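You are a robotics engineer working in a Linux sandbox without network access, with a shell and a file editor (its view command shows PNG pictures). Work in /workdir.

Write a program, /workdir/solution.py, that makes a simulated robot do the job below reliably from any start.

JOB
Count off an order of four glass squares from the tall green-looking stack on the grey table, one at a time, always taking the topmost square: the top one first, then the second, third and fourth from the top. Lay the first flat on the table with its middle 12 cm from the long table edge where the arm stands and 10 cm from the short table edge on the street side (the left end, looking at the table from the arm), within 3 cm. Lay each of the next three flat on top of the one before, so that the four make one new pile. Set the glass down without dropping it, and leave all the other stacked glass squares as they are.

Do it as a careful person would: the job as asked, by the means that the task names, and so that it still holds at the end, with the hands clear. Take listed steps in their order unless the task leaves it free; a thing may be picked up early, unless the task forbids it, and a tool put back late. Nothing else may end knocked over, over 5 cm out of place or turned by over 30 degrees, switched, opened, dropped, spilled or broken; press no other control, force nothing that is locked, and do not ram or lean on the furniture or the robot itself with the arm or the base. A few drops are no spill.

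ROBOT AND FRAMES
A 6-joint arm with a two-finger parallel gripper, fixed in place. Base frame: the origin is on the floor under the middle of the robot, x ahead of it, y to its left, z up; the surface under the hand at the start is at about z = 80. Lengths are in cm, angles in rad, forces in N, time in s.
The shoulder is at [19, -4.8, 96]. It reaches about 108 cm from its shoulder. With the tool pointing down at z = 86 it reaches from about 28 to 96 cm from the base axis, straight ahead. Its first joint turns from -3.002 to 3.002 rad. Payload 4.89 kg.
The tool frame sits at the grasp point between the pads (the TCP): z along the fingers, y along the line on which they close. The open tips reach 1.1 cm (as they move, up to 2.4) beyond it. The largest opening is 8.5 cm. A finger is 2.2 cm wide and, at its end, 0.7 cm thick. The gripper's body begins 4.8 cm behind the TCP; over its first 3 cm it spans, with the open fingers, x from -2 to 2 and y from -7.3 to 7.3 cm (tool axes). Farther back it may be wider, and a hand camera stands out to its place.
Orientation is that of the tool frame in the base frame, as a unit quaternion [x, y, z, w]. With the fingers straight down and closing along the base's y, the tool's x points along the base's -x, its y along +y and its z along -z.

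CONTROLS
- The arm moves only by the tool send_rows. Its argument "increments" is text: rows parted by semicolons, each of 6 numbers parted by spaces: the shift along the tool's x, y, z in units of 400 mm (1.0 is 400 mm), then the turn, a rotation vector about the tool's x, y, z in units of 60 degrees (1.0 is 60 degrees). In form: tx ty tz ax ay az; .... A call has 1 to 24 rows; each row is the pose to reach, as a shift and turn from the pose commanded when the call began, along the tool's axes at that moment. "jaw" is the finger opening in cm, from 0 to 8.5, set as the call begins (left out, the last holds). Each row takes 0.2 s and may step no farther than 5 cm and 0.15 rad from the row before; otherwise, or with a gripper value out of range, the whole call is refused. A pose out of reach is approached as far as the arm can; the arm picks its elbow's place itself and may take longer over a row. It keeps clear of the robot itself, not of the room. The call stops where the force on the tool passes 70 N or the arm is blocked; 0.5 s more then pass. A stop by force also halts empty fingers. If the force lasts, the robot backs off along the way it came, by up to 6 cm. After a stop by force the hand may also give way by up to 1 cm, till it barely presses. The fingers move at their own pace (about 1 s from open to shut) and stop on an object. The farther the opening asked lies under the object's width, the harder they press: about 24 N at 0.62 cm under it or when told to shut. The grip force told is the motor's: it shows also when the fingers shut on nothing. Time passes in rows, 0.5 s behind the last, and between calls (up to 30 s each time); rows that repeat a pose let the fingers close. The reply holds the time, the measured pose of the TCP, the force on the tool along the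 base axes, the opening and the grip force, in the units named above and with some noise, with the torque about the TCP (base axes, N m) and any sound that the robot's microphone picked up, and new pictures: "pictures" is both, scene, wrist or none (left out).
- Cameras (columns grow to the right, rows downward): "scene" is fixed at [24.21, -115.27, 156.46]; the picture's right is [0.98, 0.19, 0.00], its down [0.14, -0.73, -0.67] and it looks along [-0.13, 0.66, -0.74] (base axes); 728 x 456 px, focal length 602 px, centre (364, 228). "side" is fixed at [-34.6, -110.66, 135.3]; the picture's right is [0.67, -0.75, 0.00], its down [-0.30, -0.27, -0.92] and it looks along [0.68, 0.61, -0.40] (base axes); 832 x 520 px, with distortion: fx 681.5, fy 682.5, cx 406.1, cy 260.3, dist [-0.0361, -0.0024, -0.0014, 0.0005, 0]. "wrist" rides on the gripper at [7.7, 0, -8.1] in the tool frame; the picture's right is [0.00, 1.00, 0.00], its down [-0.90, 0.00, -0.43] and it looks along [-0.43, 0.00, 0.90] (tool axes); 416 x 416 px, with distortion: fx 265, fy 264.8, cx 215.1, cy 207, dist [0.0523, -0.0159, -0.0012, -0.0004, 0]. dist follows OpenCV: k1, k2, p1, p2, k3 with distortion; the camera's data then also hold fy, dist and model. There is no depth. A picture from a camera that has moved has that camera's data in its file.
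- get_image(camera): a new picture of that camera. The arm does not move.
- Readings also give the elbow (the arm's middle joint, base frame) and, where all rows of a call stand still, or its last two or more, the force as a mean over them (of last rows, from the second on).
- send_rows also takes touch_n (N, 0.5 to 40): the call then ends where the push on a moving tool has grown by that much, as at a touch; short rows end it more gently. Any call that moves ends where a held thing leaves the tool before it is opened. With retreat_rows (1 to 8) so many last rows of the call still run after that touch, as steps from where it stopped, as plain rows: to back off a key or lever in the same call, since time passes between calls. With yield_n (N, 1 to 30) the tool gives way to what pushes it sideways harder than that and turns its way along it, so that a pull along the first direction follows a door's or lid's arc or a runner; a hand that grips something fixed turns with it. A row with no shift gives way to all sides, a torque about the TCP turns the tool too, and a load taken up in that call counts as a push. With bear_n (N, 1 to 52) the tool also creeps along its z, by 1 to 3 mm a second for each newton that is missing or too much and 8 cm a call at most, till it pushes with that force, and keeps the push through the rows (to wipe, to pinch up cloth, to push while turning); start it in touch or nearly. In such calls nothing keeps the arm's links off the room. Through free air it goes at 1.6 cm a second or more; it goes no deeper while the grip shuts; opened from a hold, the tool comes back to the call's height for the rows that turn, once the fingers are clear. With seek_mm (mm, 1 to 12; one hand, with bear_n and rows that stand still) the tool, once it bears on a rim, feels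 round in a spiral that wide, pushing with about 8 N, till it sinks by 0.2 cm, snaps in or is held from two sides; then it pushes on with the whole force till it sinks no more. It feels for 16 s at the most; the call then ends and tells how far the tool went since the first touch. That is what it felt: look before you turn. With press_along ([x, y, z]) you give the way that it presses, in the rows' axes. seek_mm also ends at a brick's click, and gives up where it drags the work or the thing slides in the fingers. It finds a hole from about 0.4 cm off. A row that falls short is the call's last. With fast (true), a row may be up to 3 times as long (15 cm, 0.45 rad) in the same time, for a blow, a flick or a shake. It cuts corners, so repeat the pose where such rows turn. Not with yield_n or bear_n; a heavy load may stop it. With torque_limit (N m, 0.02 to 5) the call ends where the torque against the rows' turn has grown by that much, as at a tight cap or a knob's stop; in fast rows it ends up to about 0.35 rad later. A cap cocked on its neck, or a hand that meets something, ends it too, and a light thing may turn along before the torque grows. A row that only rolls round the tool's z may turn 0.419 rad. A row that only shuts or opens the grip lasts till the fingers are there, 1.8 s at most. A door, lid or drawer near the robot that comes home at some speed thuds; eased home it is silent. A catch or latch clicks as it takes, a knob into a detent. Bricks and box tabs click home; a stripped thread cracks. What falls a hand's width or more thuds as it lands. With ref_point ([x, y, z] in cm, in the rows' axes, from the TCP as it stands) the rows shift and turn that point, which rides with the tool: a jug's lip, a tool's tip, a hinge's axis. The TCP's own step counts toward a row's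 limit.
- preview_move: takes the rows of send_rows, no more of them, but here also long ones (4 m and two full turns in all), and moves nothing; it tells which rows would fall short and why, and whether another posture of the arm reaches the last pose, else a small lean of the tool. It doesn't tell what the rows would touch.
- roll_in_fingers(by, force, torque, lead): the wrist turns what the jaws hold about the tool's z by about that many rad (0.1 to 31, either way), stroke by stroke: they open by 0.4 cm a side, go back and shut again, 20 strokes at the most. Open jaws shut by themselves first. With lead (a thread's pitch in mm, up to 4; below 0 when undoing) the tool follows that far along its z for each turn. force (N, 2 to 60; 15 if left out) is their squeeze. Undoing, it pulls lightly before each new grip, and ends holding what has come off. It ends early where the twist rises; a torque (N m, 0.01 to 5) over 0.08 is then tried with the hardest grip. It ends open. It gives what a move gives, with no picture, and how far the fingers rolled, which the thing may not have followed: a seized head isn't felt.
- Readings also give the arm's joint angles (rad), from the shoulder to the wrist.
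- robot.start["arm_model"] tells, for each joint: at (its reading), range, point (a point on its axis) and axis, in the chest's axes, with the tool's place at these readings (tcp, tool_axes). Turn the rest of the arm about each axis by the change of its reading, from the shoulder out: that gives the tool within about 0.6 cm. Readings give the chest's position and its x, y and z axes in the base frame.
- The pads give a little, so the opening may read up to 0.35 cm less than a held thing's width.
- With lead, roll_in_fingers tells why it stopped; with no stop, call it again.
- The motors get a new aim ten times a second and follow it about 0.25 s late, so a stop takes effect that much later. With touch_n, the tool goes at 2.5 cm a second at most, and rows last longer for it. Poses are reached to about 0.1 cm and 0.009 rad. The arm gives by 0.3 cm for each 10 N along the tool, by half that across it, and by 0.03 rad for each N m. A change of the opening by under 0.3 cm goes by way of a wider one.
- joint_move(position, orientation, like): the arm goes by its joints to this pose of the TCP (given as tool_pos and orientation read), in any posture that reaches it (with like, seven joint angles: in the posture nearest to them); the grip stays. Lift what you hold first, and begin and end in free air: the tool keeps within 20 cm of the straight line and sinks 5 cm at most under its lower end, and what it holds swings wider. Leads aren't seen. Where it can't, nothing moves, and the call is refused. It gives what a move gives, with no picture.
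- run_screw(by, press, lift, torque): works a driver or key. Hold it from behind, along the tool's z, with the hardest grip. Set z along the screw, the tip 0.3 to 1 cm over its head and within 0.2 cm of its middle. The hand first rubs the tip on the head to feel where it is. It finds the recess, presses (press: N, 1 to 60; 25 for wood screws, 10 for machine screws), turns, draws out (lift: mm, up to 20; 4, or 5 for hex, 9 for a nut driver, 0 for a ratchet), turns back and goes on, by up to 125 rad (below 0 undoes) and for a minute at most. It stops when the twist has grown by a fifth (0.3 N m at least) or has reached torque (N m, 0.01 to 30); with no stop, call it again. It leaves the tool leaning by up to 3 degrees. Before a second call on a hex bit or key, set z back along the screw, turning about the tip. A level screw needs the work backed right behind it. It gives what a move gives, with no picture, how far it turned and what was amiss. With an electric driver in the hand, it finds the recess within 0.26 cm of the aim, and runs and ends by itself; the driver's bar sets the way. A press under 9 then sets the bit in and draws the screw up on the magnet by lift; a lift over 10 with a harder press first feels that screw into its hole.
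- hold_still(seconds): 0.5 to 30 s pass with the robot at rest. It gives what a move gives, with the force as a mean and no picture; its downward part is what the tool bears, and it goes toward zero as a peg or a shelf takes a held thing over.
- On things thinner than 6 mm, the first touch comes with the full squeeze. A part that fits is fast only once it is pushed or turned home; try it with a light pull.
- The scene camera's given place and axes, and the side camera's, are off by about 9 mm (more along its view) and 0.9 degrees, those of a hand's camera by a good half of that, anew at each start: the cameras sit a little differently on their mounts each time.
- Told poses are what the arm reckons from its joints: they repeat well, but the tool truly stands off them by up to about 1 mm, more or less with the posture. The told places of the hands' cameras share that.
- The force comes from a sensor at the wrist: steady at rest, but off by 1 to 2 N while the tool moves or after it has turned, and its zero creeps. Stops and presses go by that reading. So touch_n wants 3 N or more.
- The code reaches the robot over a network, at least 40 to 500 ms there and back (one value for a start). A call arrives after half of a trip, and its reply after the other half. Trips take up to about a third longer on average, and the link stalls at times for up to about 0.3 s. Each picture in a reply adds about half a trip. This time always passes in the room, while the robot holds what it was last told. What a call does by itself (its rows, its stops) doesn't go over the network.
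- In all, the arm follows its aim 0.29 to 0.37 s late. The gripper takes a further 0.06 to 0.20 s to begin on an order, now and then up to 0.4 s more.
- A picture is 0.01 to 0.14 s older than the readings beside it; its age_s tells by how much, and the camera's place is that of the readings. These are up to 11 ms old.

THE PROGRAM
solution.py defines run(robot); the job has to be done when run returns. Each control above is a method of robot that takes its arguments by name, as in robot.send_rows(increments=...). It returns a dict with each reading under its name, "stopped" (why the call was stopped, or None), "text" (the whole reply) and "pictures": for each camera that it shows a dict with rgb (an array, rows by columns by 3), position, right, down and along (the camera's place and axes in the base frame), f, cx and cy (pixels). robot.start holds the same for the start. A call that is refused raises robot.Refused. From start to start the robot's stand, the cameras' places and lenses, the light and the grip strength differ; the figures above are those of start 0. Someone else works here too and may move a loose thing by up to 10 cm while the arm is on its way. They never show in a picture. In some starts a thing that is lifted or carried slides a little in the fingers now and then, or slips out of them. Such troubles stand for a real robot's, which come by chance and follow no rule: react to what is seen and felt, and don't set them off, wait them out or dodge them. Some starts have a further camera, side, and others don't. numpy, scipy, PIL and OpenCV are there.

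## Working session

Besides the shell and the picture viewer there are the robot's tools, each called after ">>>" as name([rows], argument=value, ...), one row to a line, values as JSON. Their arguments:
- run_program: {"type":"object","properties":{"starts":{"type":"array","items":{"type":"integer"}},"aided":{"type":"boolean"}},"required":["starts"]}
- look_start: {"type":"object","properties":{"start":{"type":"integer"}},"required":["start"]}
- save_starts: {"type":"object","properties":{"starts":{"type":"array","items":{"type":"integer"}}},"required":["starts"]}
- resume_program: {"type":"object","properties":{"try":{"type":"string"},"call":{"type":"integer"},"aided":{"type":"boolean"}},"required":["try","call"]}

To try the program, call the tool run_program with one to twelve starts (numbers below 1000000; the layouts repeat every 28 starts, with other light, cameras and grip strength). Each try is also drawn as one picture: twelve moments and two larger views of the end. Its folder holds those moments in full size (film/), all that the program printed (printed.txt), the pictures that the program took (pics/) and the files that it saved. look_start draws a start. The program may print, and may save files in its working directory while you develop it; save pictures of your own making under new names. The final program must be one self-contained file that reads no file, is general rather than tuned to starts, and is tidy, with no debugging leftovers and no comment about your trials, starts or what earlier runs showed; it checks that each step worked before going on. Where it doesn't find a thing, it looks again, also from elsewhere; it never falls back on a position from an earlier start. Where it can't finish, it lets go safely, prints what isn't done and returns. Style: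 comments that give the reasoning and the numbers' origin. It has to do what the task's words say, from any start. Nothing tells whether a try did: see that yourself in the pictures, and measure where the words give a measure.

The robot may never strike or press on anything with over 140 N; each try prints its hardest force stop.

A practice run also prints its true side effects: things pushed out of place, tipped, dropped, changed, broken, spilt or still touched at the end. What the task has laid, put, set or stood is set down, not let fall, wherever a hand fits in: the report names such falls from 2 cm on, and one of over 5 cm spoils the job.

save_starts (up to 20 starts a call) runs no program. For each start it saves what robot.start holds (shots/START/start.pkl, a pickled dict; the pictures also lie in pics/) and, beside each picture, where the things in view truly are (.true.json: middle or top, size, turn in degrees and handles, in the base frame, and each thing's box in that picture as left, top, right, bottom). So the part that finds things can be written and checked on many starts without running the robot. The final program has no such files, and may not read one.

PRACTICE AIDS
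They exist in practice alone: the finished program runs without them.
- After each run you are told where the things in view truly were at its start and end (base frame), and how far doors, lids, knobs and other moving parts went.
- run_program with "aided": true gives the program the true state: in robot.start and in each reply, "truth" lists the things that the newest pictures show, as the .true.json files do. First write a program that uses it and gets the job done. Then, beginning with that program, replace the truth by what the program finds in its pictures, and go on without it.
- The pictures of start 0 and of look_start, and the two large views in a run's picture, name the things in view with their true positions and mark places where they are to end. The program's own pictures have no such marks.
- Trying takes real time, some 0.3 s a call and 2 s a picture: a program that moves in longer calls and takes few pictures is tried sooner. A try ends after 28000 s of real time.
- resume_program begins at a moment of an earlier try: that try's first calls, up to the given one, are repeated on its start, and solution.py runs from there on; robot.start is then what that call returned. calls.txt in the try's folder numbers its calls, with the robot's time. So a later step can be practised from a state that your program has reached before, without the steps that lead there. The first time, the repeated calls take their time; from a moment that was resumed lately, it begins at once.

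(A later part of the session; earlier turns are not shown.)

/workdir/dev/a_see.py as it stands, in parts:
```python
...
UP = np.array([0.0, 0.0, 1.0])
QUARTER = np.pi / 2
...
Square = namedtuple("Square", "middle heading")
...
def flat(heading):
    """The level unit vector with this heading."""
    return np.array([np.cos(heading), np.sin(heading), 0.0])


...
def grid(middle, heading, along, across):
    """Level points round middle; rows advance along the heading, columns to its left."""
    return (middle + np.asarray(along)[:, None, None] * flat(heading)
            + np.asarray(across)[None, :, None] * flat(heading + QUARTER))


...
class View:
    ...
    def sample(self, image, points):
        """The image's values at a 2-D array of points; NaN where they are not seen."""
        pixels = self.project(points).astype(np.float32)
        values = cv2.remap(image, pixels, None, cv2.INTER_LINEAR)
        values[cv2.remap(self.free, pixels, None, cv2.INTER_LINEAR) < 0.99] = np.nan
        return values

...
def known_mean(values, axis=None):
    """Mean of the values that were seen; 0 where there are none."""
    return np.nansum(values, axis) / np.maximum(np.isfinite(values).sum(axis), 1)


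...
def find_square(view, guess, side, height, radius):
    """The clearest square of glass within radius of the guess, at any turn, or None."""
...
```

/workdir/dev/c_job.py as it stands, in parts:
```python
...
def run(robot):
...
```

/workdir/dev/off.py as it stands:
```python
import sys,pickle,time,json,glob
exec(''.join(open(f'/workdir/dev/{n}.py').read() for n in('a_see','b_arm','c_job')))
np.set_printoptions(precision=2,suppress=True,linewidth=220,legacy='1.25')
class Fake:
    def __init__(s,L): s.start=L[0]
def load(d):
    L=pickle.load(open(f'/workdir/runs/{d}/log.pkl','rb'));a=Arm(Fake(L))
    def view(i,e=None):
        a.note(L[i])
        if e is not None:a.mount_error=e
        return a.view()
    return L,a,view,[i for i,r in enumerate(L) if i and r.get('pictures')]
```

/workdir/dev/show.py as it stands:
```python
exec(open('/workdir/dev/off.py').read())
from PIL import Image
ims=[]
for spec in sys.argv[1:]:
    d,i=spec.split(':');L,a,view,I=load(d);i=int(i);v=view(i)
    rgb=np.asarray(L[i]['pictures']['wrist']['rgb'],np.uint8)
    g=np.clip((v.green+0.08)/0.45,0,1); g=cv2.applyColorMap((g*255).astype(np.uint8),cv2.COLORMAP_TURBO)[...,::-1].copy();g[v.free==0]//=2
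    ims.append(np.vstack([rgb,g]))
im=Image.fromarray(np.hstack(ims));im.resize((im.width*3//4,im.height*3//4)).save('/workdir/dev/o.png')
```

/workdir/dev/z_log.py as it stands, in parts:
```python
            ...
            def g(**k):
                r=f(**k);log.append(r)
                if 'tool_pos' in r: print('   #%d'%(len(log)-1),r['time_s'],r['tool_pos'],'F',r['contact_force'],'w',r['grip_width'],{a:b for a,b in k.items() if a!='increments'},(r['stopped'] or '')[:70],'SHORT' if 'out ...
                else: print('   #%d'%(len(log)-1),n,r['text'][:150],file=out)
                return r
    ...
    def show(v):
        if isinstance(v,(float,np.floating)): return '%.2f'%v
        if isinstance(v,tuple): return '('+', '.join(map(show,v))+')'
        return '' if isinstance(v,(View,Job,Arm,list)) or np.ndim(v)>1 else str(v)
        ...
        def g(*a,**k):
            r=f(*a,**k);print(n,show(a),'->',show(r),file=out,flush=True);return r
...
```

>>> run_program(starts=[18,19,20,21,22,23,24,25,26,27,28,29])

```text
start 18: the program ran to its end; ended at 399 s after 163 calls; force stops 0; side effects: none; picture: runs/013_start18/film.png
truly, at the start (base frame, cm): top square of the stack middle [26.5, -77.5, 97.3], turned -179.0 degrees; cutting table street corner top [26.0, -51.0, 80.0], turned 180.0 degrees; stacked glass square middle [26.5, -77.7, 96.8], turned -180.0 degrees; stacked glass square middle [26.6, -77.4, 96.3], turned -180.0 degrees; stacked glass square middle [26.6, -77.4, 95.8], turned 180.0 degrees
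truly, at the end (base frame, cm): top square of the stack middle [28.5, -47.0, 80.2], turned 179.0 degrees; cutting table street corner top [26.0, -51.0, 80.0], turned 180.0 degrees; stacked glass square middle [28.5, -46.9, 80.7], turned 179.0 degrees; stacked glass square middle [28.4, -46.9, 81.2], turned 179.0 degrees; stacked glass square middle [28.4, -46.9, 81.7], turned 179.0 degrees; stacked glass square middle [26.3, -77.1, 95.4], turned -178.0 degrees; stacked glass square middle [26.4, -77.1, 94.9], turned -179.0 degrees; stacked glass square middle [26.4, -77.1, 94.4], turned -178.0 degrees; stacked glass square middle [26.4, -76.9, 93.9], turned -179.0 degrees; stacked glass square middle [26.4, -77.0, 93.4], turned -179.0 degrees; tenth square from the top of the stack middle [26.4, -77.1, 92.9], turned -179.0 degrees; stacked glass square middle [26.3, -76.9, 92.4], turned -179.0 degrees; stacked glass square middle [26.4, -76.9, 91.9], turned -178.0 degrees; stacked glass square middle [26.5, -77.0, 91.4], turned 180.0 degrees; stacked glass square middle [26.3, -77.0, 90.9], turned -180.0 degrees; stacked glass square middle [26.5, -76.8, 90.5], turned -179.0 degrees
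4 squares lie in one pile, 0.1 cm from the place asked.

start 19: the program ran to its end; ended at 449 s after 152 calls; force stops 0; side effects: none; picture: runs/013_start19/film.png
truly, at the start (base frame, cm): top square of the stack middle [26.6, -82.5, 97.3], turned -179.0 degrees; cutting table street corner top [26.0, -56.0, 80.0], turned 180.0 degrees; stacked glass square middle [26.5, -82.7, 96.8], turned -180.0 degrees; stacked glass square middle [26.7, -82.4, 96.3], turned -180.0 degrees; stacked glass square middle [26.6, -82.4, 95.8], turned 180.0 degrees; stacked glass square middle [26.4, -82.4, 95.3], turned -179.0 degrees; stacked glass square middle [26.5, -82.4, 94.8], turned -179.0 degrees; stacked glass square middle [26.6, -82.4, 94.3], turned -179.0 degrees; stacked glass square middle [26.5, -82.2, 93.8], turned -179.0 degrees; stacked glass square middle [26.6, -82.3, 93.3], turned -179.0 degrees; tenth square from the top of the stack middle [26.6, -82.3, 92.8], turned -179.0 degrees; stacked glass square middle [26.5, -82.2, 92.3], turned -179.0 degrees; stacked glass square middle [26.6, -82.1, 91.9], turned -178.0 degrees; stacked glass square middle [26.6, -82.2, 91.4], turned 180.0 degrees; stacked glass square middle [26.5, -82.2, 90.9], turned -180.0 degrees; stacked glass square middle [26.6, -82.0, 90.4], turned -179.0 degrees
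truly, at the end (base frame, cm): top square of the stack middle [28.7, -52.6, 80.2], turned 178.0 degrees; cutting table street corner top [26.0, -56.0, 80.0], turned 180.0 degrees; stacked glass square middle [28.8, -52.5, 80.7], turned 177.0 degrees; stacked glass square middle [28.9, -52.5, 81.2], turned 177.0 degrees; stacked glass square middle [29.0, -52.5, 81.7], turned 177.0 degrees; stacked glass square middle [26.3, -82.0, 95.4], turned -179.0 degrees; stacked glass square middle [26.4, -82.0, 94.9], turned -179.0 degrees; stacked glass square middle [26.4, -82.1, 94.4], turned -179.0 degrees; stacked glass square middle [26.4, -81.9, 93.9], turned -179.0 degrees; stacked glass square middle [26.4, -82.0, 93.4], turned -179.0 degrees; tenth square from the top of the stack middle [26.4, -82.1, 92.9], turned -179.0 degrees; stacked glass square middle [26.4, -81.9, 92.4], turned -179.0 degrees; stacked glass square middle [26.5, -81.9, 91.9], turned -178.0 degrees; stacked glass square middle [26.5, -81.9, 91.4], turned 180.0 degrees; stacked glass square middle [26.4, -82.0, 90.9], turned -180.0 degrees; stacked glass square middle [26.5, -81.8, 90.5], turned -179.0 degrees
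4 squares lie in one pile, 0.3 cm from the place asked.

start 20: the program ran to its end; ended at 351 s after 140 calls; force stops 0; side effects: none; picture: runs/013_start20/film.png
truly, at the start (base frame, cm): top square of the stack middle [21.6, -82.5, 97.3], turned -179.0 degrees; cutting table street corner top [21.0, -56.0, 80.0], turned 180.0 degrees; stacked glass square middle [21.5, -82.7, 96.8], turned -180.0 degrees; stacked glass square middle [21.7, -82.4, 96.3], turned -180.0 degrees; stacked glass square middle [21.6, -82.4, 95.8], turned 180.0 degrees; stacked glass square middle [21.4, -82.4, 95.3], turned -179.0 degrees; stacked glass square middle [21.5, -82.4, 94.8], turned -179.0 degrees; stacked glass square middle [21.6, -82.4, 94.3], turned -179.0 degrees; stacked glass square middle [21.5, -82.2, 93.8], turned -179.0 degrees; stacked glass square middle [21.6, -82.3, 93.3], turned -179.0 degrees; tenth square from the top of the stack middle [21.6, -82.3, 92.8], turned -179.0 degrees; stacked glass square middle [21.5, -82.2, 92.3], turned -179.0 degrees; stacked glass square middle [21.6, -82.1, 91.9], turned -178.0 degrees; stacked glass square middle [21.6, -82.2, 91.4], turned 180.0 degrees; stacked glass square middle [21.5, -82.2, 90.9], turned -180.0 degrees; stacked glass square middle [21.6, -82.0, 90.4], turned -179.0 degrees
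truly, at the end (base frame, cm): top square of the stack middle [23.6, -52.0, 80.2], turned -179.0 degrees; cutting table street corner top [21.0, -56.0, 80.0], turned 180.0 degrees; stacked glass square middle [23.5, -52.0, 80.7], turned -179.0 degrees; stacked glass square middle [23.5, -51.6, 81.2], turned -180.0 degrees; stacked glass square middle [23.5, -51.5, 81.7], turned 180.0 degrees; stacked glass square middle [21.3, -82.0, 95.4], turned -179.0 degrees; stacked glass square middle [21.4, -82.1, 94.9], turned -179.0 degrees; stacked glass square middle [21.4, -82.1, 94.4], turned -179.0 degrees; stacked glass square middle [21.4, -81.9, 93.9], turned -179.0 degrees; stacked glass square middle [21.4, -82.0, 93.4], turned -179.0 degrees; tenth square from the top of the stack middle [21.4, -82.1, 92.9], turned -179.0 degrees; stacked glass square middle [21.4, -81.9, 92.4], turned -179.0 degrees; stacked glass square middle [21.5, -81.9, 91.9], turned -178.0 degrees; stacked glass square middle [21.5, -81.9, 91.4], turned 180.0 degrees; stacked glass square middle [21.4, -82.0, 90.9], turned -180.0 degrees; stacked glass square middle [21.5, -81.8, 90.5], turned -179.0 degrees
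4 squares lie in one pile, 0.3 cm from the place asked.

start 21: the program ran to its end; ended at 412 s after 159 calls; force stops 0; side effects: none; picture: runs/013_start21/film.png
truly, at the start (base frame, cm): top square of the stack middle [26.5, -87.5, 97.3], turned -179.0 degrees; cutting table street corner top [26.0, -61.0, 80.0], turned 180.0 degrees; stacked glass square middle [26.5, -87.7, 96.8], turned -180.0 degrees; stacked glass square middle [26.6, -87.4, 96.3], turned -180.0 degrees; stacked glass square middle [26.6, -87.4, 95.8], turned 180.0 degrees
truly, at the end (base frame, cm): top square of the stack middle [28.3, -57.1, 80.2], turned 180.0 degrees; cutting table street corner top [26.0, -61.0, 80.0], turned 180.0 degrees; stacked glass square middle [28.4, -57.1, 80.7], turned -180.0 degrees; stacked glass square middle [28.3, -57.0, 81.2], turned -179.0 degrees; stacked glass square middle [28.3, -57.0, 81.7], turned -179.0 degrees; stacked glass square middle [26.2, -87.0, 95.4], turned -179.0 degrees; stacked glass square middle [26.3, -87.1, 94.9], turned -179.0 degrees; stacked glass square middle [26.4, -87.1, 94.4], turned -179.0 degrees; stacked glass square middle [26.4, -86.9, 93.9], turned -179.0 degrees; stacked glass square middle [26.4, -87.0, 93.4], turned -179.0 degrees; tenth square from the top of the stack middle [26.4, -87.1, 92.9], turned -179.0 degrees; stacked glass square middle [26.3, -86.9, 92.4], turned -179.0 degrees; stacked glass square middle [26.4, -86.9, 91.9], turned -178.0 degrees; stacked glass square middle [26.4, -86.9, 91.4], turned 180.0 degrees; stacked glass square middle [26.3, -87.0, 90.9], turned -180.0 degrees; stacked glass square middle [26.5, -86.8, 90.5], turned -179.0 degrees
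4 squares lie in one pile, 0.2 cm from the place asked.

start 22: the program ran to its end; ended at 399 s after 161 calls; force stops 0; side effects: none; picture: runs/013_start22/film.png
truly, at the start (base frame, cm): top square of the stack middle [31.5, -82.5, 97.3], turned -179.0 degrees; cutting table street corner top [31.0, -56.0, 80.0], turned 180.0 degrees; stacked glass square middle [31.5, -82.7, 96.8], turned -180.0 degrees; stacked glass square middle [31.6, -82.4, 96.3], turned -180.0 degrees; stacked glass square middle [31.6, -82.4, 95.8], turned 180.0 degrees
truly, at the end (base frame, cm): top square of the stack middle [33.5, -51.8, 80.2], turned 180.0 degrees; cutting table street corner top [31.0, -56.0, 80.0], turned 180.0 degrees; stacked glass square middle [33.5, -51.8, 80.7], turned 179.0 degrees; stacked glass square middle [33.4, -51.8, 81.2], turned 180.0 degrees; stacked glass square middle [33.3, -51.7, 81.7], turned 180.0 degrees; stacked glass square middle [31.3, -82.0, 95.4], turned -179.0 degrees; stacked glass square middle [31.3, -82.1, 94.9], turned -179.0 degrees; stacked glass square middle [31.4, -82.1, 94.4], turned -179.0 degrees; stacked glass square middle [31.4, -81.9, 93.9], turned -179.0 degrees; stacked glass square middle [31.4, -82.0, 93.4], turned -179.0 degrees; tenth square from the top of the stack middle [31.4, -82.1, 92.9], turned -179.0 degrees; stacked glass square middle [31.3, -81.9, 92.4], turned -179.0 degrees; stacked glass square middle [31.4, -81.9, 91.9], turned -178.0 degrees; stacked glass square middle [31.5, -81.9, 91.4], turned 180.0 degrees; stacked glass square middle [31.3, -82.0, 90.9], turned -180.0 degrees; stacked glass square middle [31.5, -81.8, 90.5], turned -179.0 degrees
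4 squares lie in one pile, 0.2 cm from the place asked.

start 23: the program ran to its end; ended at 435 s after 156 calls; force stops 0; side effects: none; picture: runs/013_start23/film.png
truly, at the start (base frame, cm): top square of the stack middle [26.6, -77.5, 97.3], turned -179.0 degrees; cutting table street corner top [26.0, -51.0, 80.0], turned 180.0 degrees; stacked glass square middle [26.5, -77.7, 96.8], turned -180.0 degrees; stacked glass square middle [26.7, -77.4, 96.3], turned -180.0 degrees; stacked glass square middle [26.6, -77.4, 95.8], turned 180.0 degrees
truly, at the end (base frame, cm): top square of the stack middle [28.7, -46.7, 80.2], turned -180.0 degrees; cutting table street corner top [26.0, -51.0, 80.0], turned 180.0 degrees; stacked glass square middle [28.7, -46.7, 80.7], turned -180.0 degrees; stacked glass square middle [28.6, -46.7, 81.2], turned -180.0 degrees; stacked glass square middle [28.7, -46.7, 81.7], turned -180.0 degrees; stacked glass square middle [26.3, -77.1, 95.4], turned -179.0 degrees; stacked glass square middle [26.4, -77.1, 94.9], turned -179.0 degrees; stacked glass square middle [26.4, -77.2, 94.4], turned -179.0 degrees; stacked glass square middle [26.4, -76.9, 93.9], turned -179.0 degrees; stacked glass square middle [26.4, -77.0, 93.4], turned -179.0 degrees; tenth square from the top of the stack middle [26.4, -77.1, 92.9], turned -179.0 degrees; stacked glass square middle [26.3, -76.9, 92.4], turned -179.0 degrees; stacked glass square middle [26.4, -76.9, 91.9], turned -178.0 degrees; stacked glass square middle [26.5, -77.0, 91.4], turned 180.0 degrees; stacked glass square middle [26.3, -77.0, 90.9], turned -180.0 degrees; stacked glass square middle [26.5, -76.8, 90.5], turned -179.0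 degrees
4 squares lie in one pile, 0.1 cm from the place asked.

start 24: the program ran to its end; ended at 374 s after 147 calls; force stops 0; side effects: none; picture: runs/013_start24/film.png
truly, at the start (base frame, cm): top square of the stack middle [26.6, -82.5, 97.3], turned -179.0 degrees; cutting table street corner top [26.0, -56.0, 80.0], turned 180.0 degrees; stacked glass square middle [26.5, -82.7, 96.8], turned -180.0 degrees; stacked glass square middle [26.7, -82.4, 96.3], turned -180.0 degrees; stacked glass square middle [26.6, -82.4, 95.8], turned 180.0 degrees
truly, at the end (base frame, cm): top square of the stack middle [28.5, -52.0, 80.2], turned -179.0 degrees; cutting table street corner top [26.0, -56.0, 80.0], turned 180.0 degrees; stacked glass square middle [28.4, -52.0, 80.7], turned -179.0 degrees; stacked glass square middle [28.4, -52.0, 81.2], turned -179.0 degrees; stacked glass square middle [28.3, -51.4, 81.7], turned -180.0 degrees; stacked glass square middle [26.3, -82.0, 95.4], turned -179.0 degrees; stacked glass square middle [26.4, -82.0, 94.9], turned -179.0 degrees; stacked glass square middle [26.4, -82.0, 94.4], turned -179.0 degrees; stacked glass square middle [26.4, -81.8, 93.9], turned -179.0 degrees; stacked glass square middle [26.4, -81.9, 93.4], turned -179.0 degrees; tenth square from the top of the stack middle [26.4, -82.0, 92.9], turned -179.0 degrees; stacked glass square middle [26.4, -81.8, 92.4], turned -179.0 degrees; stacked glass square middle [26.5, -81.8, 91.9], turned -178.0 degrees; stacked glass square middle [26.5, -81.9, 91.4], turned 180.0 degrees; stacked glass square middle [26.4, -81.9, 90.9], turned -180.0 degrees; stacked glass square middle [26.5, -81.7, 90.5], turned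 -179.0 degrees
4 squares lie in one pile, 0.2 cm from the place asked.

start 25: the program ran to its end; ended at 391 s after 149 calls; force stops 0; side effects: none; picture: runs/013_start25/film.png
truly, at the start (base frame, cm): top square of the stack middle [21.5, -82.5, 97.3], turned -179.0 degrees; cutting table street corner top [21.0, -56.0, 80.0], turned 180.0 degrees; stacked glass square middle [21.5, -82.7, 96.8], turned -180.0 degrees; stacked glass square middle [21.6, -82.4, 96.3], turned -180.0 degrees; stacked glass square middle [21.6, -82.4, 95.8], turned 180.0 degrees
truly, at the end (base frame, cm): top square of the stack middle [23.5, -52.2, 80.2], turned -179.0 degrees; cutting table street corner top [21.0, -56.0, 80.0], turned 180.0 degrees; stacked glass square middle [23.4, -52.2, 80.7], turned -179.0 degrees; stacked glass square middle [23.3, -52.2, 81.2], turned -179.0 degrees; stacked glass square middle [23.3, -51.7, 81.7], turned -179.0 degrees; stacked glass square middle [21.3, -81.9, 95.4], turned -179.0 degrees; stacked glass square middle [21.4, -82.0, 94.9], turned -179.0 degrees; stacked glass square middle [21.4, -82.0, 94.4], turned -178.0 degrees; stacked glass square middle [21.4, -81.8, 93.9], turned -179.0 degrees; stacked glass square middle [21.4, -81.9, 93.4], turned -179.0 degrees; tenth square from the top of the stack middle [21.4, -82.0, 92.9], turned -179.0 degrees; stacked glass square middle [21.3, -81.8, 92.4], turned -179.0 degrees; stacked glass square middle [21.4, -81.8, 91.9], turned -178.0 degrees; stacked glass square middle [21.5, -81.9, 91.4], turned 180.0 degrees; stacked glass square middle [21.3, -81.9, 90.9], turned -180.0 degrees; stacked glass square middle [21.5, -81.7, 90.5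], turned -179.0 degrees
4 squares lie in one pile, 0.3 cm from the place asked.

start 26: the program ran to its end; ended at 393 s after 153 calls; force stops 0; side effects: none; picture: runs/013_start26/film.png
truly, at the start (base frame, cm): top square of the stack middle [26.5, -87.5, 97.3], turned -179.0 degrees; cutting table street corner top [26.0, -61.0, 80.0], turned 180.0 degrees; stacked glass square middle [26.5, -87.7, 96.8], turned -180.0 degrees; stacked glass square middle [26.6, -87.4, 96.3], turned -180.0 degrees; stacked glass square middle [26.6, -87.4, 95.8], turned 180.0 degrees
truly, at the end (base frame, cm): top square of the stack middle [28.4, -57.3, 80.2], turned -179.0 degrees; cutting table street corner top [26.0, -61.0, 80.0], turned 180.0 degrees; stacked glass square middle [28.4, -57.3, 80.7], turned -179.0 degrees; stacked glass square middle [28.4, -57.4, 81.2], turned -179.0 degrees; stacked glass square middle [28.4, -57.3, 81.7], turned -179.0 degrees; stacked glass square middle [26.3, -87.0, 95.4], turned -179.0 degrees; stacked glass square middle [26.3, -87.1, 94.9], turned -179.0 degrees; stacked glass square middle [26.4, -87.1, 94.4], turned -179.0 degrees; stacked glass square middle [26.4, -86.9, 93.9], turned -179.0 degrees; stacked glass square middle [26.4, -87.0, 93.4], turned -179.0 degrees; tenth square from the top of the stack middle [26.4, -87.1, 92.9], turned -179.0 degrees; stacked glass square middle [26.3, -86.9, 92.4], turned -179.0 degrees; stacked glass square middle [26.4, -86.9, 91.9], turned -178.0 degrees; stacked glass square middle [26.4, -86.9, 91.4], turned 180.0 degrees; stacked glass square middle [26.3, -87.0, 90.9], turned -180.0 degrees; stacked glass square middle [26.5, -86.8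, 90.5], turned -179.0 degrees
4 squares lie in one pile, 0.2 cm from the place asked.

start 27: the program ran to its end; ended at 395 s after 159 calls; force stops 0; side effects: none; picture: runs/013_start27/film.png
truly, at the start (base frame, cm): top square of the stack middle [31.6, -82.5, 97.3], turned -179.0 degrees; cutting table street corner top [31.0, -56.0, 80.0], turned 180.0 degrees; stacked glass square middle [31.5, -82.7, 96.8], turned -180.0 degrees; stacked glass square middle [31.7, -82.4, 96.3], turned -180.0 degrees; stacked glass square middle [31.6, -82.4, 95.8], turned 180.0 degrees
truly, at the end (base frame, cm): top square of the stack middle [33.6, -51.8, 80.2], turned 179.0 degrees; cutting table street corner top [31.0, -56.0, 80.0], turned 180.0 degrees; stacked glass square middle [33.7, -51.8, 80.7], turned 179.0 degrees; stacked glass square middle [33.8, -51.8, 81.2], turned 178.0 degrees; stacked glass square middle [33.9, -51.8, 81.7], turned 179.0 degrees; stacked glass square middle [31.3, -82.0, 95.4], turned -178.0 degrees; stacked glass square middle [31.4, -82.1, 94.9], turned -179.0 degrees; stacked glass square middle [31.4, -82.1, 94.4], turned -178.0 degrees; stacked glass square middle [31.4, -81.9, 93.9], turned -179.0 degrees; stacked glass square middle [31.4, -82.0, 93.4], turned -179.0 degrees; tenth square from the top of the stack middle [31.4, -82.1, 92.9], turned -179.0 degrees; stacked glass square middle [31.4, -81.9, 92.4], turned -179.0 degrees; stacked glass square middle [31.5, -81.9, 91.9], turned -178.0 degrees; stacked glass square middle [31.5, -82.0, 91.4], turned 180.0 degrees; stacked glass square middle [31.4, -82.0, 90.9], turned -180.0 degrees; stacked glass square middle [31.5, -81.8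, 90.5], turned -179.0 degrees
4 squares lie in one pile, 0.3 cm from the place asked.

start 28: the program ran to its end; ended at 128 s after 50 calls; force stops 0; side effects: none; picture: runs/013_start28/film.png
truly, at the start (base frame, cm): top square of the stack middle [21.6, -82.5, 97.3], turned -179.0 degrees; cutting table street corner top [21.0, -56.0, 80.0], turned 180.0 degrees; stacked glass square middle [21.5, -82.7, 96.8], turned -180.0 degrees; stacked glass square middle [21.7, -82.4, 96.3], turned -180.0 degrees; stacked glass square middle [21.6, -82.4, 95.8], turned 180.0 degrees
truly, at the end (base frame, cm): top square of the stack middle [23.8, -51.6, 80.2], turned 180.0 degrees; cutting table street corner top [21.0, -56.0, 80.0], turned 180.0 degrees; stacked glass square middle [21.5, -82.6, 96.8], turned -179.0 degrees; stacked glass square middle [21.7, -82.3, 96.3], turned -180.0 degrees; stacked glass square middle [21.6, -82.3, 95.8], turned 180.0 degrees; stacked glass square middle [21.4, -82.3, 95.3], turned -178.0 degrees; stacked glass square middle [21.5, -82.3, 94.8], turned -179.0 degrees; stacked glass square middle [21.5, -82.3, 94.3], turned -178.0 degrees; stacked glass square middle [21.5, -82.1, 93.8], turned -179.0 degrees; stacked glass square middle [21.5, -82.2, 93.4], turned -179.0 degrees; tenth square from the top of the stack middle [21.5, -82.3, 92.9], turned -179.0 degrees; stacked glass square middle [21.5, -82.1, 92.4], turned -179.0 degrees; stacked glass square middle [21.6, -82.1, 91.9], turned -178.0 degrees; stacked glass square middle [21.6, -82.1, 91.4], turned 180.0 degrees; stacked glass square middle [21.5, -82.1, 90.9], turned -180.0 degrees; stacked glass square middle [21.6,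 -82.0, 90.4], turned -179.0 degrees
Not done: only 0 of 4 squares are laid and checked; the laid glass was not seen.

start 29: the program ran to its end; ended at 411 s after 161 calls; force stops 0; side effects: none; picture: runs/013_start29/film.png
truly, at the start (base frame, cm): top square of the stack middle [26.5, -87.5, 97.3], turned -179.0 degrees; cutting table street corner top [26.0, -61.0, 80.0], turned 180.0 degrees; stacked glass square middle [26.5, -87.7, 96.8], turned -180.0 degrees; stacked glass square middle [26.6, -87.4, 96.3], turned -180.0 degrees; stacked glass square middle [26.6, -87.4, 95.8], turned 180.0 degrees
truly, at the end (base frame, cm): top square of the stack middle [28.6, -56.9, 80.2], turned -180.0 degrees; cutting table street corner top [26.0, -61.0, 80.0], turned 180.0 degrees; stacked glass square middle [28.6, -56.9, 80.7], turned -180.0 degrees; stacked glass square middle [28.6, -56.9, 81.2], turned 180.0 degrees; stacked glass square middle [28.6, -56.8, 81.7], turned -180.0 degrees; stacked glass square middle [26.3, -87.0, 95.4], turned -178.0 degrees; stacked glass square middle [26.3, -87.0, 94.9], turned -179.0 degrees; stacked glass square middle [26.4, -87.1, 94.4], turned -178.0 degrees; stacked glass square middle [26.4, -86.8, 93.9], turned -179.0 degrees; stacked glass square middle [26.4, -87.0, 93.4], turned -179.0 degrees; tenth square from the top of the stack middle [26.4, -87.1, 92.9], turned -179.0 degrees; stacked glass square middle [26.3, -86.9, 92.4], turned -179.0 degrees; stacked glass square middle [26.4, -86.9, 91.9], turned -178.0 degrees; stacked glass square middle [26.4, -86.9, 91.4], turned 180.0 degrees; stacked glass square middle [26.3, -86.9, 90.9], turned -180.0 degrees; stacked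 glass square middle [26.5, -86.8, 90.5], turned -179.0 degrees
4 squares lie in one pile, 0.1 cm from the place asked.
```

```bash
cd /workdir && tail -n 11 runs/013_start28/trace.txt | cut -c1-130; python dev/scan.py 013 | sed -e "s/'//g" -e 's/013_start//' | cut -c1-260; python - <<'E'
import re,subprocess
T=open('/workdir/runs/013_start28/trace.txt').read().split('\n')
I=[re.search(r'#(\d+)',l).group(1) for l in T if 'pictures' in l][-4:-1]
subprocess.run(['python','dev/show.py']+['013_start28:'+i for i in I])
E
```

```text
lay (, ([ 23.73 -51.85  80.03], -1.57), 0.58) -> None
   #45 113.6 [28.44, -51.91, 93.81] F [0.0, 0.9, 0.1] w 8.52 {'jaw': 8.5, 'pictures': 'wrist'}   
settle_square (, ([ 23.71 -51.43  80.53], -1.57), 10.82, 0.50) -> None
   #46 115.1 [28.44, -51.91, 93.81] F [-0.1, 0.2, -0.5] w 8.52 {'jaw': 8.5, 'pictures': 'wrist'}   
settle_square (, ([ 23.71 -51.43  80.53], -1.57), 10.82, 0.50) -> None
   #47 117.1 [27.97, -51.9, 105.74] F [0.6, 0.2, -0.7] w 8.52 {'jaw': 8.5, 'pictures': 'wrist'}   
settle_square (, ([ 23.91 -51.63  80.53], -1.57), 10.82, 0.50) -> None
   #48 119.0 [28.42, -51.88, 93.86] F [0.5, 0.4, 0.1] w 8.52 {'jaw': 8.5, 'pictures': 'wrist'}   
settle_square (, ([ 23.71 -51.43  80.53], -1.57), 10.82, 0.50) -> None
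   #49 120.8 [30.05, -51.88, 93.8] F [-0.1, 0.2, 0.3] w 8.52 {'touch_n': 6}   
   #50 127.6 [29.96, -51.85, 108.81] F [-0.4, 0.3, -1.4] w 8.52 {'touch_n': 6}   
18 held [-0.0/0.3/-0.01, 0.1/0.2/0.00, 0.0/0.2/-0.01, 0.1/0.2/-0.00] shove [0.8@4.7, 0.7@4.7, 1.0@4.7, 0.9@4.7] layers [0.45, 1.58, 2.68, 3.63] pitch [33, 33, 28, 28] pip 0 draws 4 Fmax 3.9 grip 42.2
19 held [-0.1/0.1/0.01, -0.0/0.1/-0.00, 0.0/0.2/-0.01, -0.1/0.1/-0.01] shove [0.8@4.7, 0.9@4.7, 0.9@4.7] layers [0.48, 1.54, 2.53, 3.37] pitch [28, 28, 28, 28] pip 0 draws 4 Fmax 6.0 grip 28.3
20 held [-0.0/0.1/0.00, -0.0/0.1/-0.00, -0.1/0.1/-0.01, 0.1/0.1/0.00] shove [0.7@4.7] layers [0.44, 1.47, 2.6, 3.68] pitch [33, 33, 28, 28] pip 0 draws 4 Fmax 9.8 grip 32.5
21 held [0.1/0.0/-0.00, -0.0/0.1/-0.01, 0.1/0.0/0.00, -0.0/0.1/-0.01] shove [0.9@4.7, 0.6@4.7, 0.7@4.7, 0.7@4.7] layers [0.48, 1.54, 2.48, 3.25] pitch [28, 28, 28, 28] pip 0 draws 4 Fmax 7.4 grip 34.3
22 held [-0.1/0.2/0.01, -0.2/0.2/0.01, -0.1/0.1/0.01, -0.1/0.3/0.01] shove [0.6@4.7, 0.8@4.7, 0.8@4.7, 0.8@4.7] layers [0.42, 1.43, 2.55, 3.64] pitch [28, 28, 28, 28] pip 0 draws 4 Fmax 7.8 grip 29.6
23 held [0.1/0.0/-0.01, 0.1/0.1/-0.01, -0.0/0.1/-0.01, -0.0/0.0/-0.02] shove [0.6@4.7, 0.9@4.7, 0.8@4.7] layers [0.48, 1.56, 2.54, 3.39] pitch [33, 33, 28, 28] pip 0 draws 4 Fmax 9.3 grip 43.3
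24 held [0.1/0.0/-0.01, 0.1/-0.0/0.00, 0.1/0.0/-0.01, 0.0/0.1/-0.01] shove [0.8@4.7, 1.2@4.7] layers [0.46, 1.56, 2.52, 3.34] pitch [33, 28, 28, 28] pip 0 draws 4 Fmax 4.2 grip 34.4
25 held [0.1/0.0/0.00, 0.1/0.1/0.02, 0.1/-0.0/-0.00, 0.0/-0.0/0.00] shove [0.6@4.7, 0.8@4.7] layers [0.49, 1.53, 2.47, 3.22] pitch [33, 33, 28, 28] pip 0 draws 4 Fmax 3.4 grip 25.5
26 held [0.2/0.0/-0.00, 0.1/0.1/0.00, 0.1/0.0/-0.01, 0.1/-0.0/0.00] shove [0.8@4.7, 1.1@4.7, 0.6@4.7] layers [0.45, 1.53, 2.47, 3.27] pitch [28, 28, 28, 28] pip 0 draws 4 Fmax 6.5 grip 34.7
27 held [0.0/0.1/0.00, -0.1/0.1/-0.01, -0.1/0.1/-0.01, -0.1/0.1/-0.01] shove [0.8@4.7, 0.8@4.7, 0.8@4.7, 0.7@4.7] layers [0.45, 1.59, 2.68, 3.69] pitch [28, 28, 28, 28] pip 0 draws 4 Fmax 9.1 grip 31.5
28 held [0.0/0.0/0.00] shove [] layers [] pitch [33] pip 0 draws 1 Fmax 3.9 grip 38.1
29 held [0.1/0.0/0.01, -0.1/0.0/-0.00, -0.0/0.1/0.01, 0.0/0.0/-0.00] shove [0.8@4.7, 0.8@4.7, 0.8@4.7, 0.8@4.7] layers [0.44, 1.57, 2.62, 3.57] pitch [28, 28, 28, 28] pip 0 draws 4 Fmax 9.7 grip 21.5
```

View /workdir/dev/o.png

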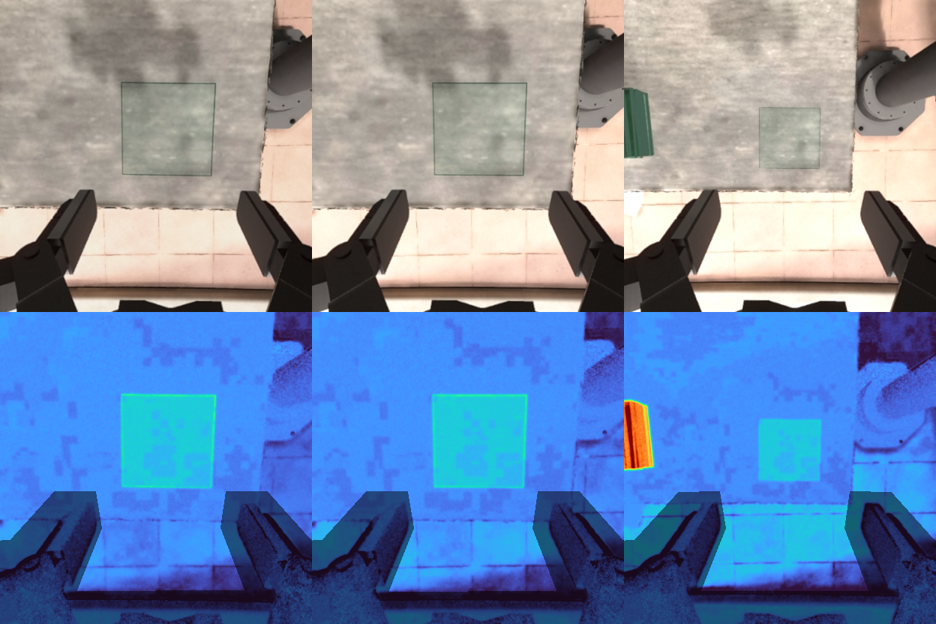

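```bash
cd /workdir && cat > dev/t8.py <<'E'
exec(open('/workdir/dev/off.py').read())
import re
from multiprocessing import Pool
nums=lambda s:[float(x) for x in re.findall(r'-?\d+\.?\d*',s)]
def steps(view, square, side, height, inside):
    out=[]
    for heading in square.heading + QUARTER * np.arange(4):
        faces = (view.eye - square.middle) @ flat(heading) > side / 2
        points = grid(square.middle - UP * height * faces, heading, side / 2 + np.r_[inside, -inside], np.linspace(-0.46, 0.46, 50) * side)
        green = view.sample(view.green, points); out.append(known_mean(green[:4].mean(0) - green[4:].mean(0)))
    return np.sort(out)
def one(d):
    d=d.split('/')[-1];T=open(f'/workdir/runs/{d}/trace.txt').read().split('\n')
    k=[i for i,l in enumerate(T) if l.startswith('lay (')][0];i=int(nums(T[k+1])[0]);g=nums(T[k+2])
    L,a,view,I=load(d);e=np.array(nums([l for l in T if l.startswith('calibrate')][0].split('->')[1])[:6])
    v=view(i,e);global settle_square;settle_square=lambda v,q,s,h:q
    q=find_square(v,Square(np.array(g[:3]),g[3]),g[4],.5,2)
    b=find_square(v,Square(np.array(g[:3])+[-13,-12,0],g[3]),g[4],.5,1)
    n=-np.array([.05,.15,.25,.35]);w=-np.array([.2,.4,.6,.8])
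    return d,[steps(v,q,g[4],.5,n)[1],steps(v,q,g[4],.5,w)[1],steps(v,b,g[4],.5,n)[1],steps(v,b,g[4],.5,w)[1],steps(v,b,g[4],.5,w)[3]]
with Pool(8) as p: R=p.map(one,sorted(glob.glob('/workdir/runs/01[23]_start*')))
A=np.array([r[1] for r in R])*1000
for n,c in zip(['true narrow','true wide','bare narrow','bare wide','bare wide best side'],A.T): print(n,np.sort(c).round().astype(int))
E
python dev/t8.py
```

```text
true narrow [20 21 28 28 29 32 32 32 33 33 33 34 36 36 42 44 47 51 52 56]
true wide [39 40 41 41 41 42 42 42 42 43 43 43 43 43 44 44 45 45 46 46]
bare narrow [0 0 0 0 0 0 0 0 0 0 1 1 1 1 1 1 1 1 1 2]
bare wide [0 0 0 0 0 0 0 0 0 0 1 1 1 1 1 1 1 1 1 3]
bare wide best side [ 4  4  4  4  5  7  7  7  8  9  9  9 11 11 12 12 12 14 14 15]
```

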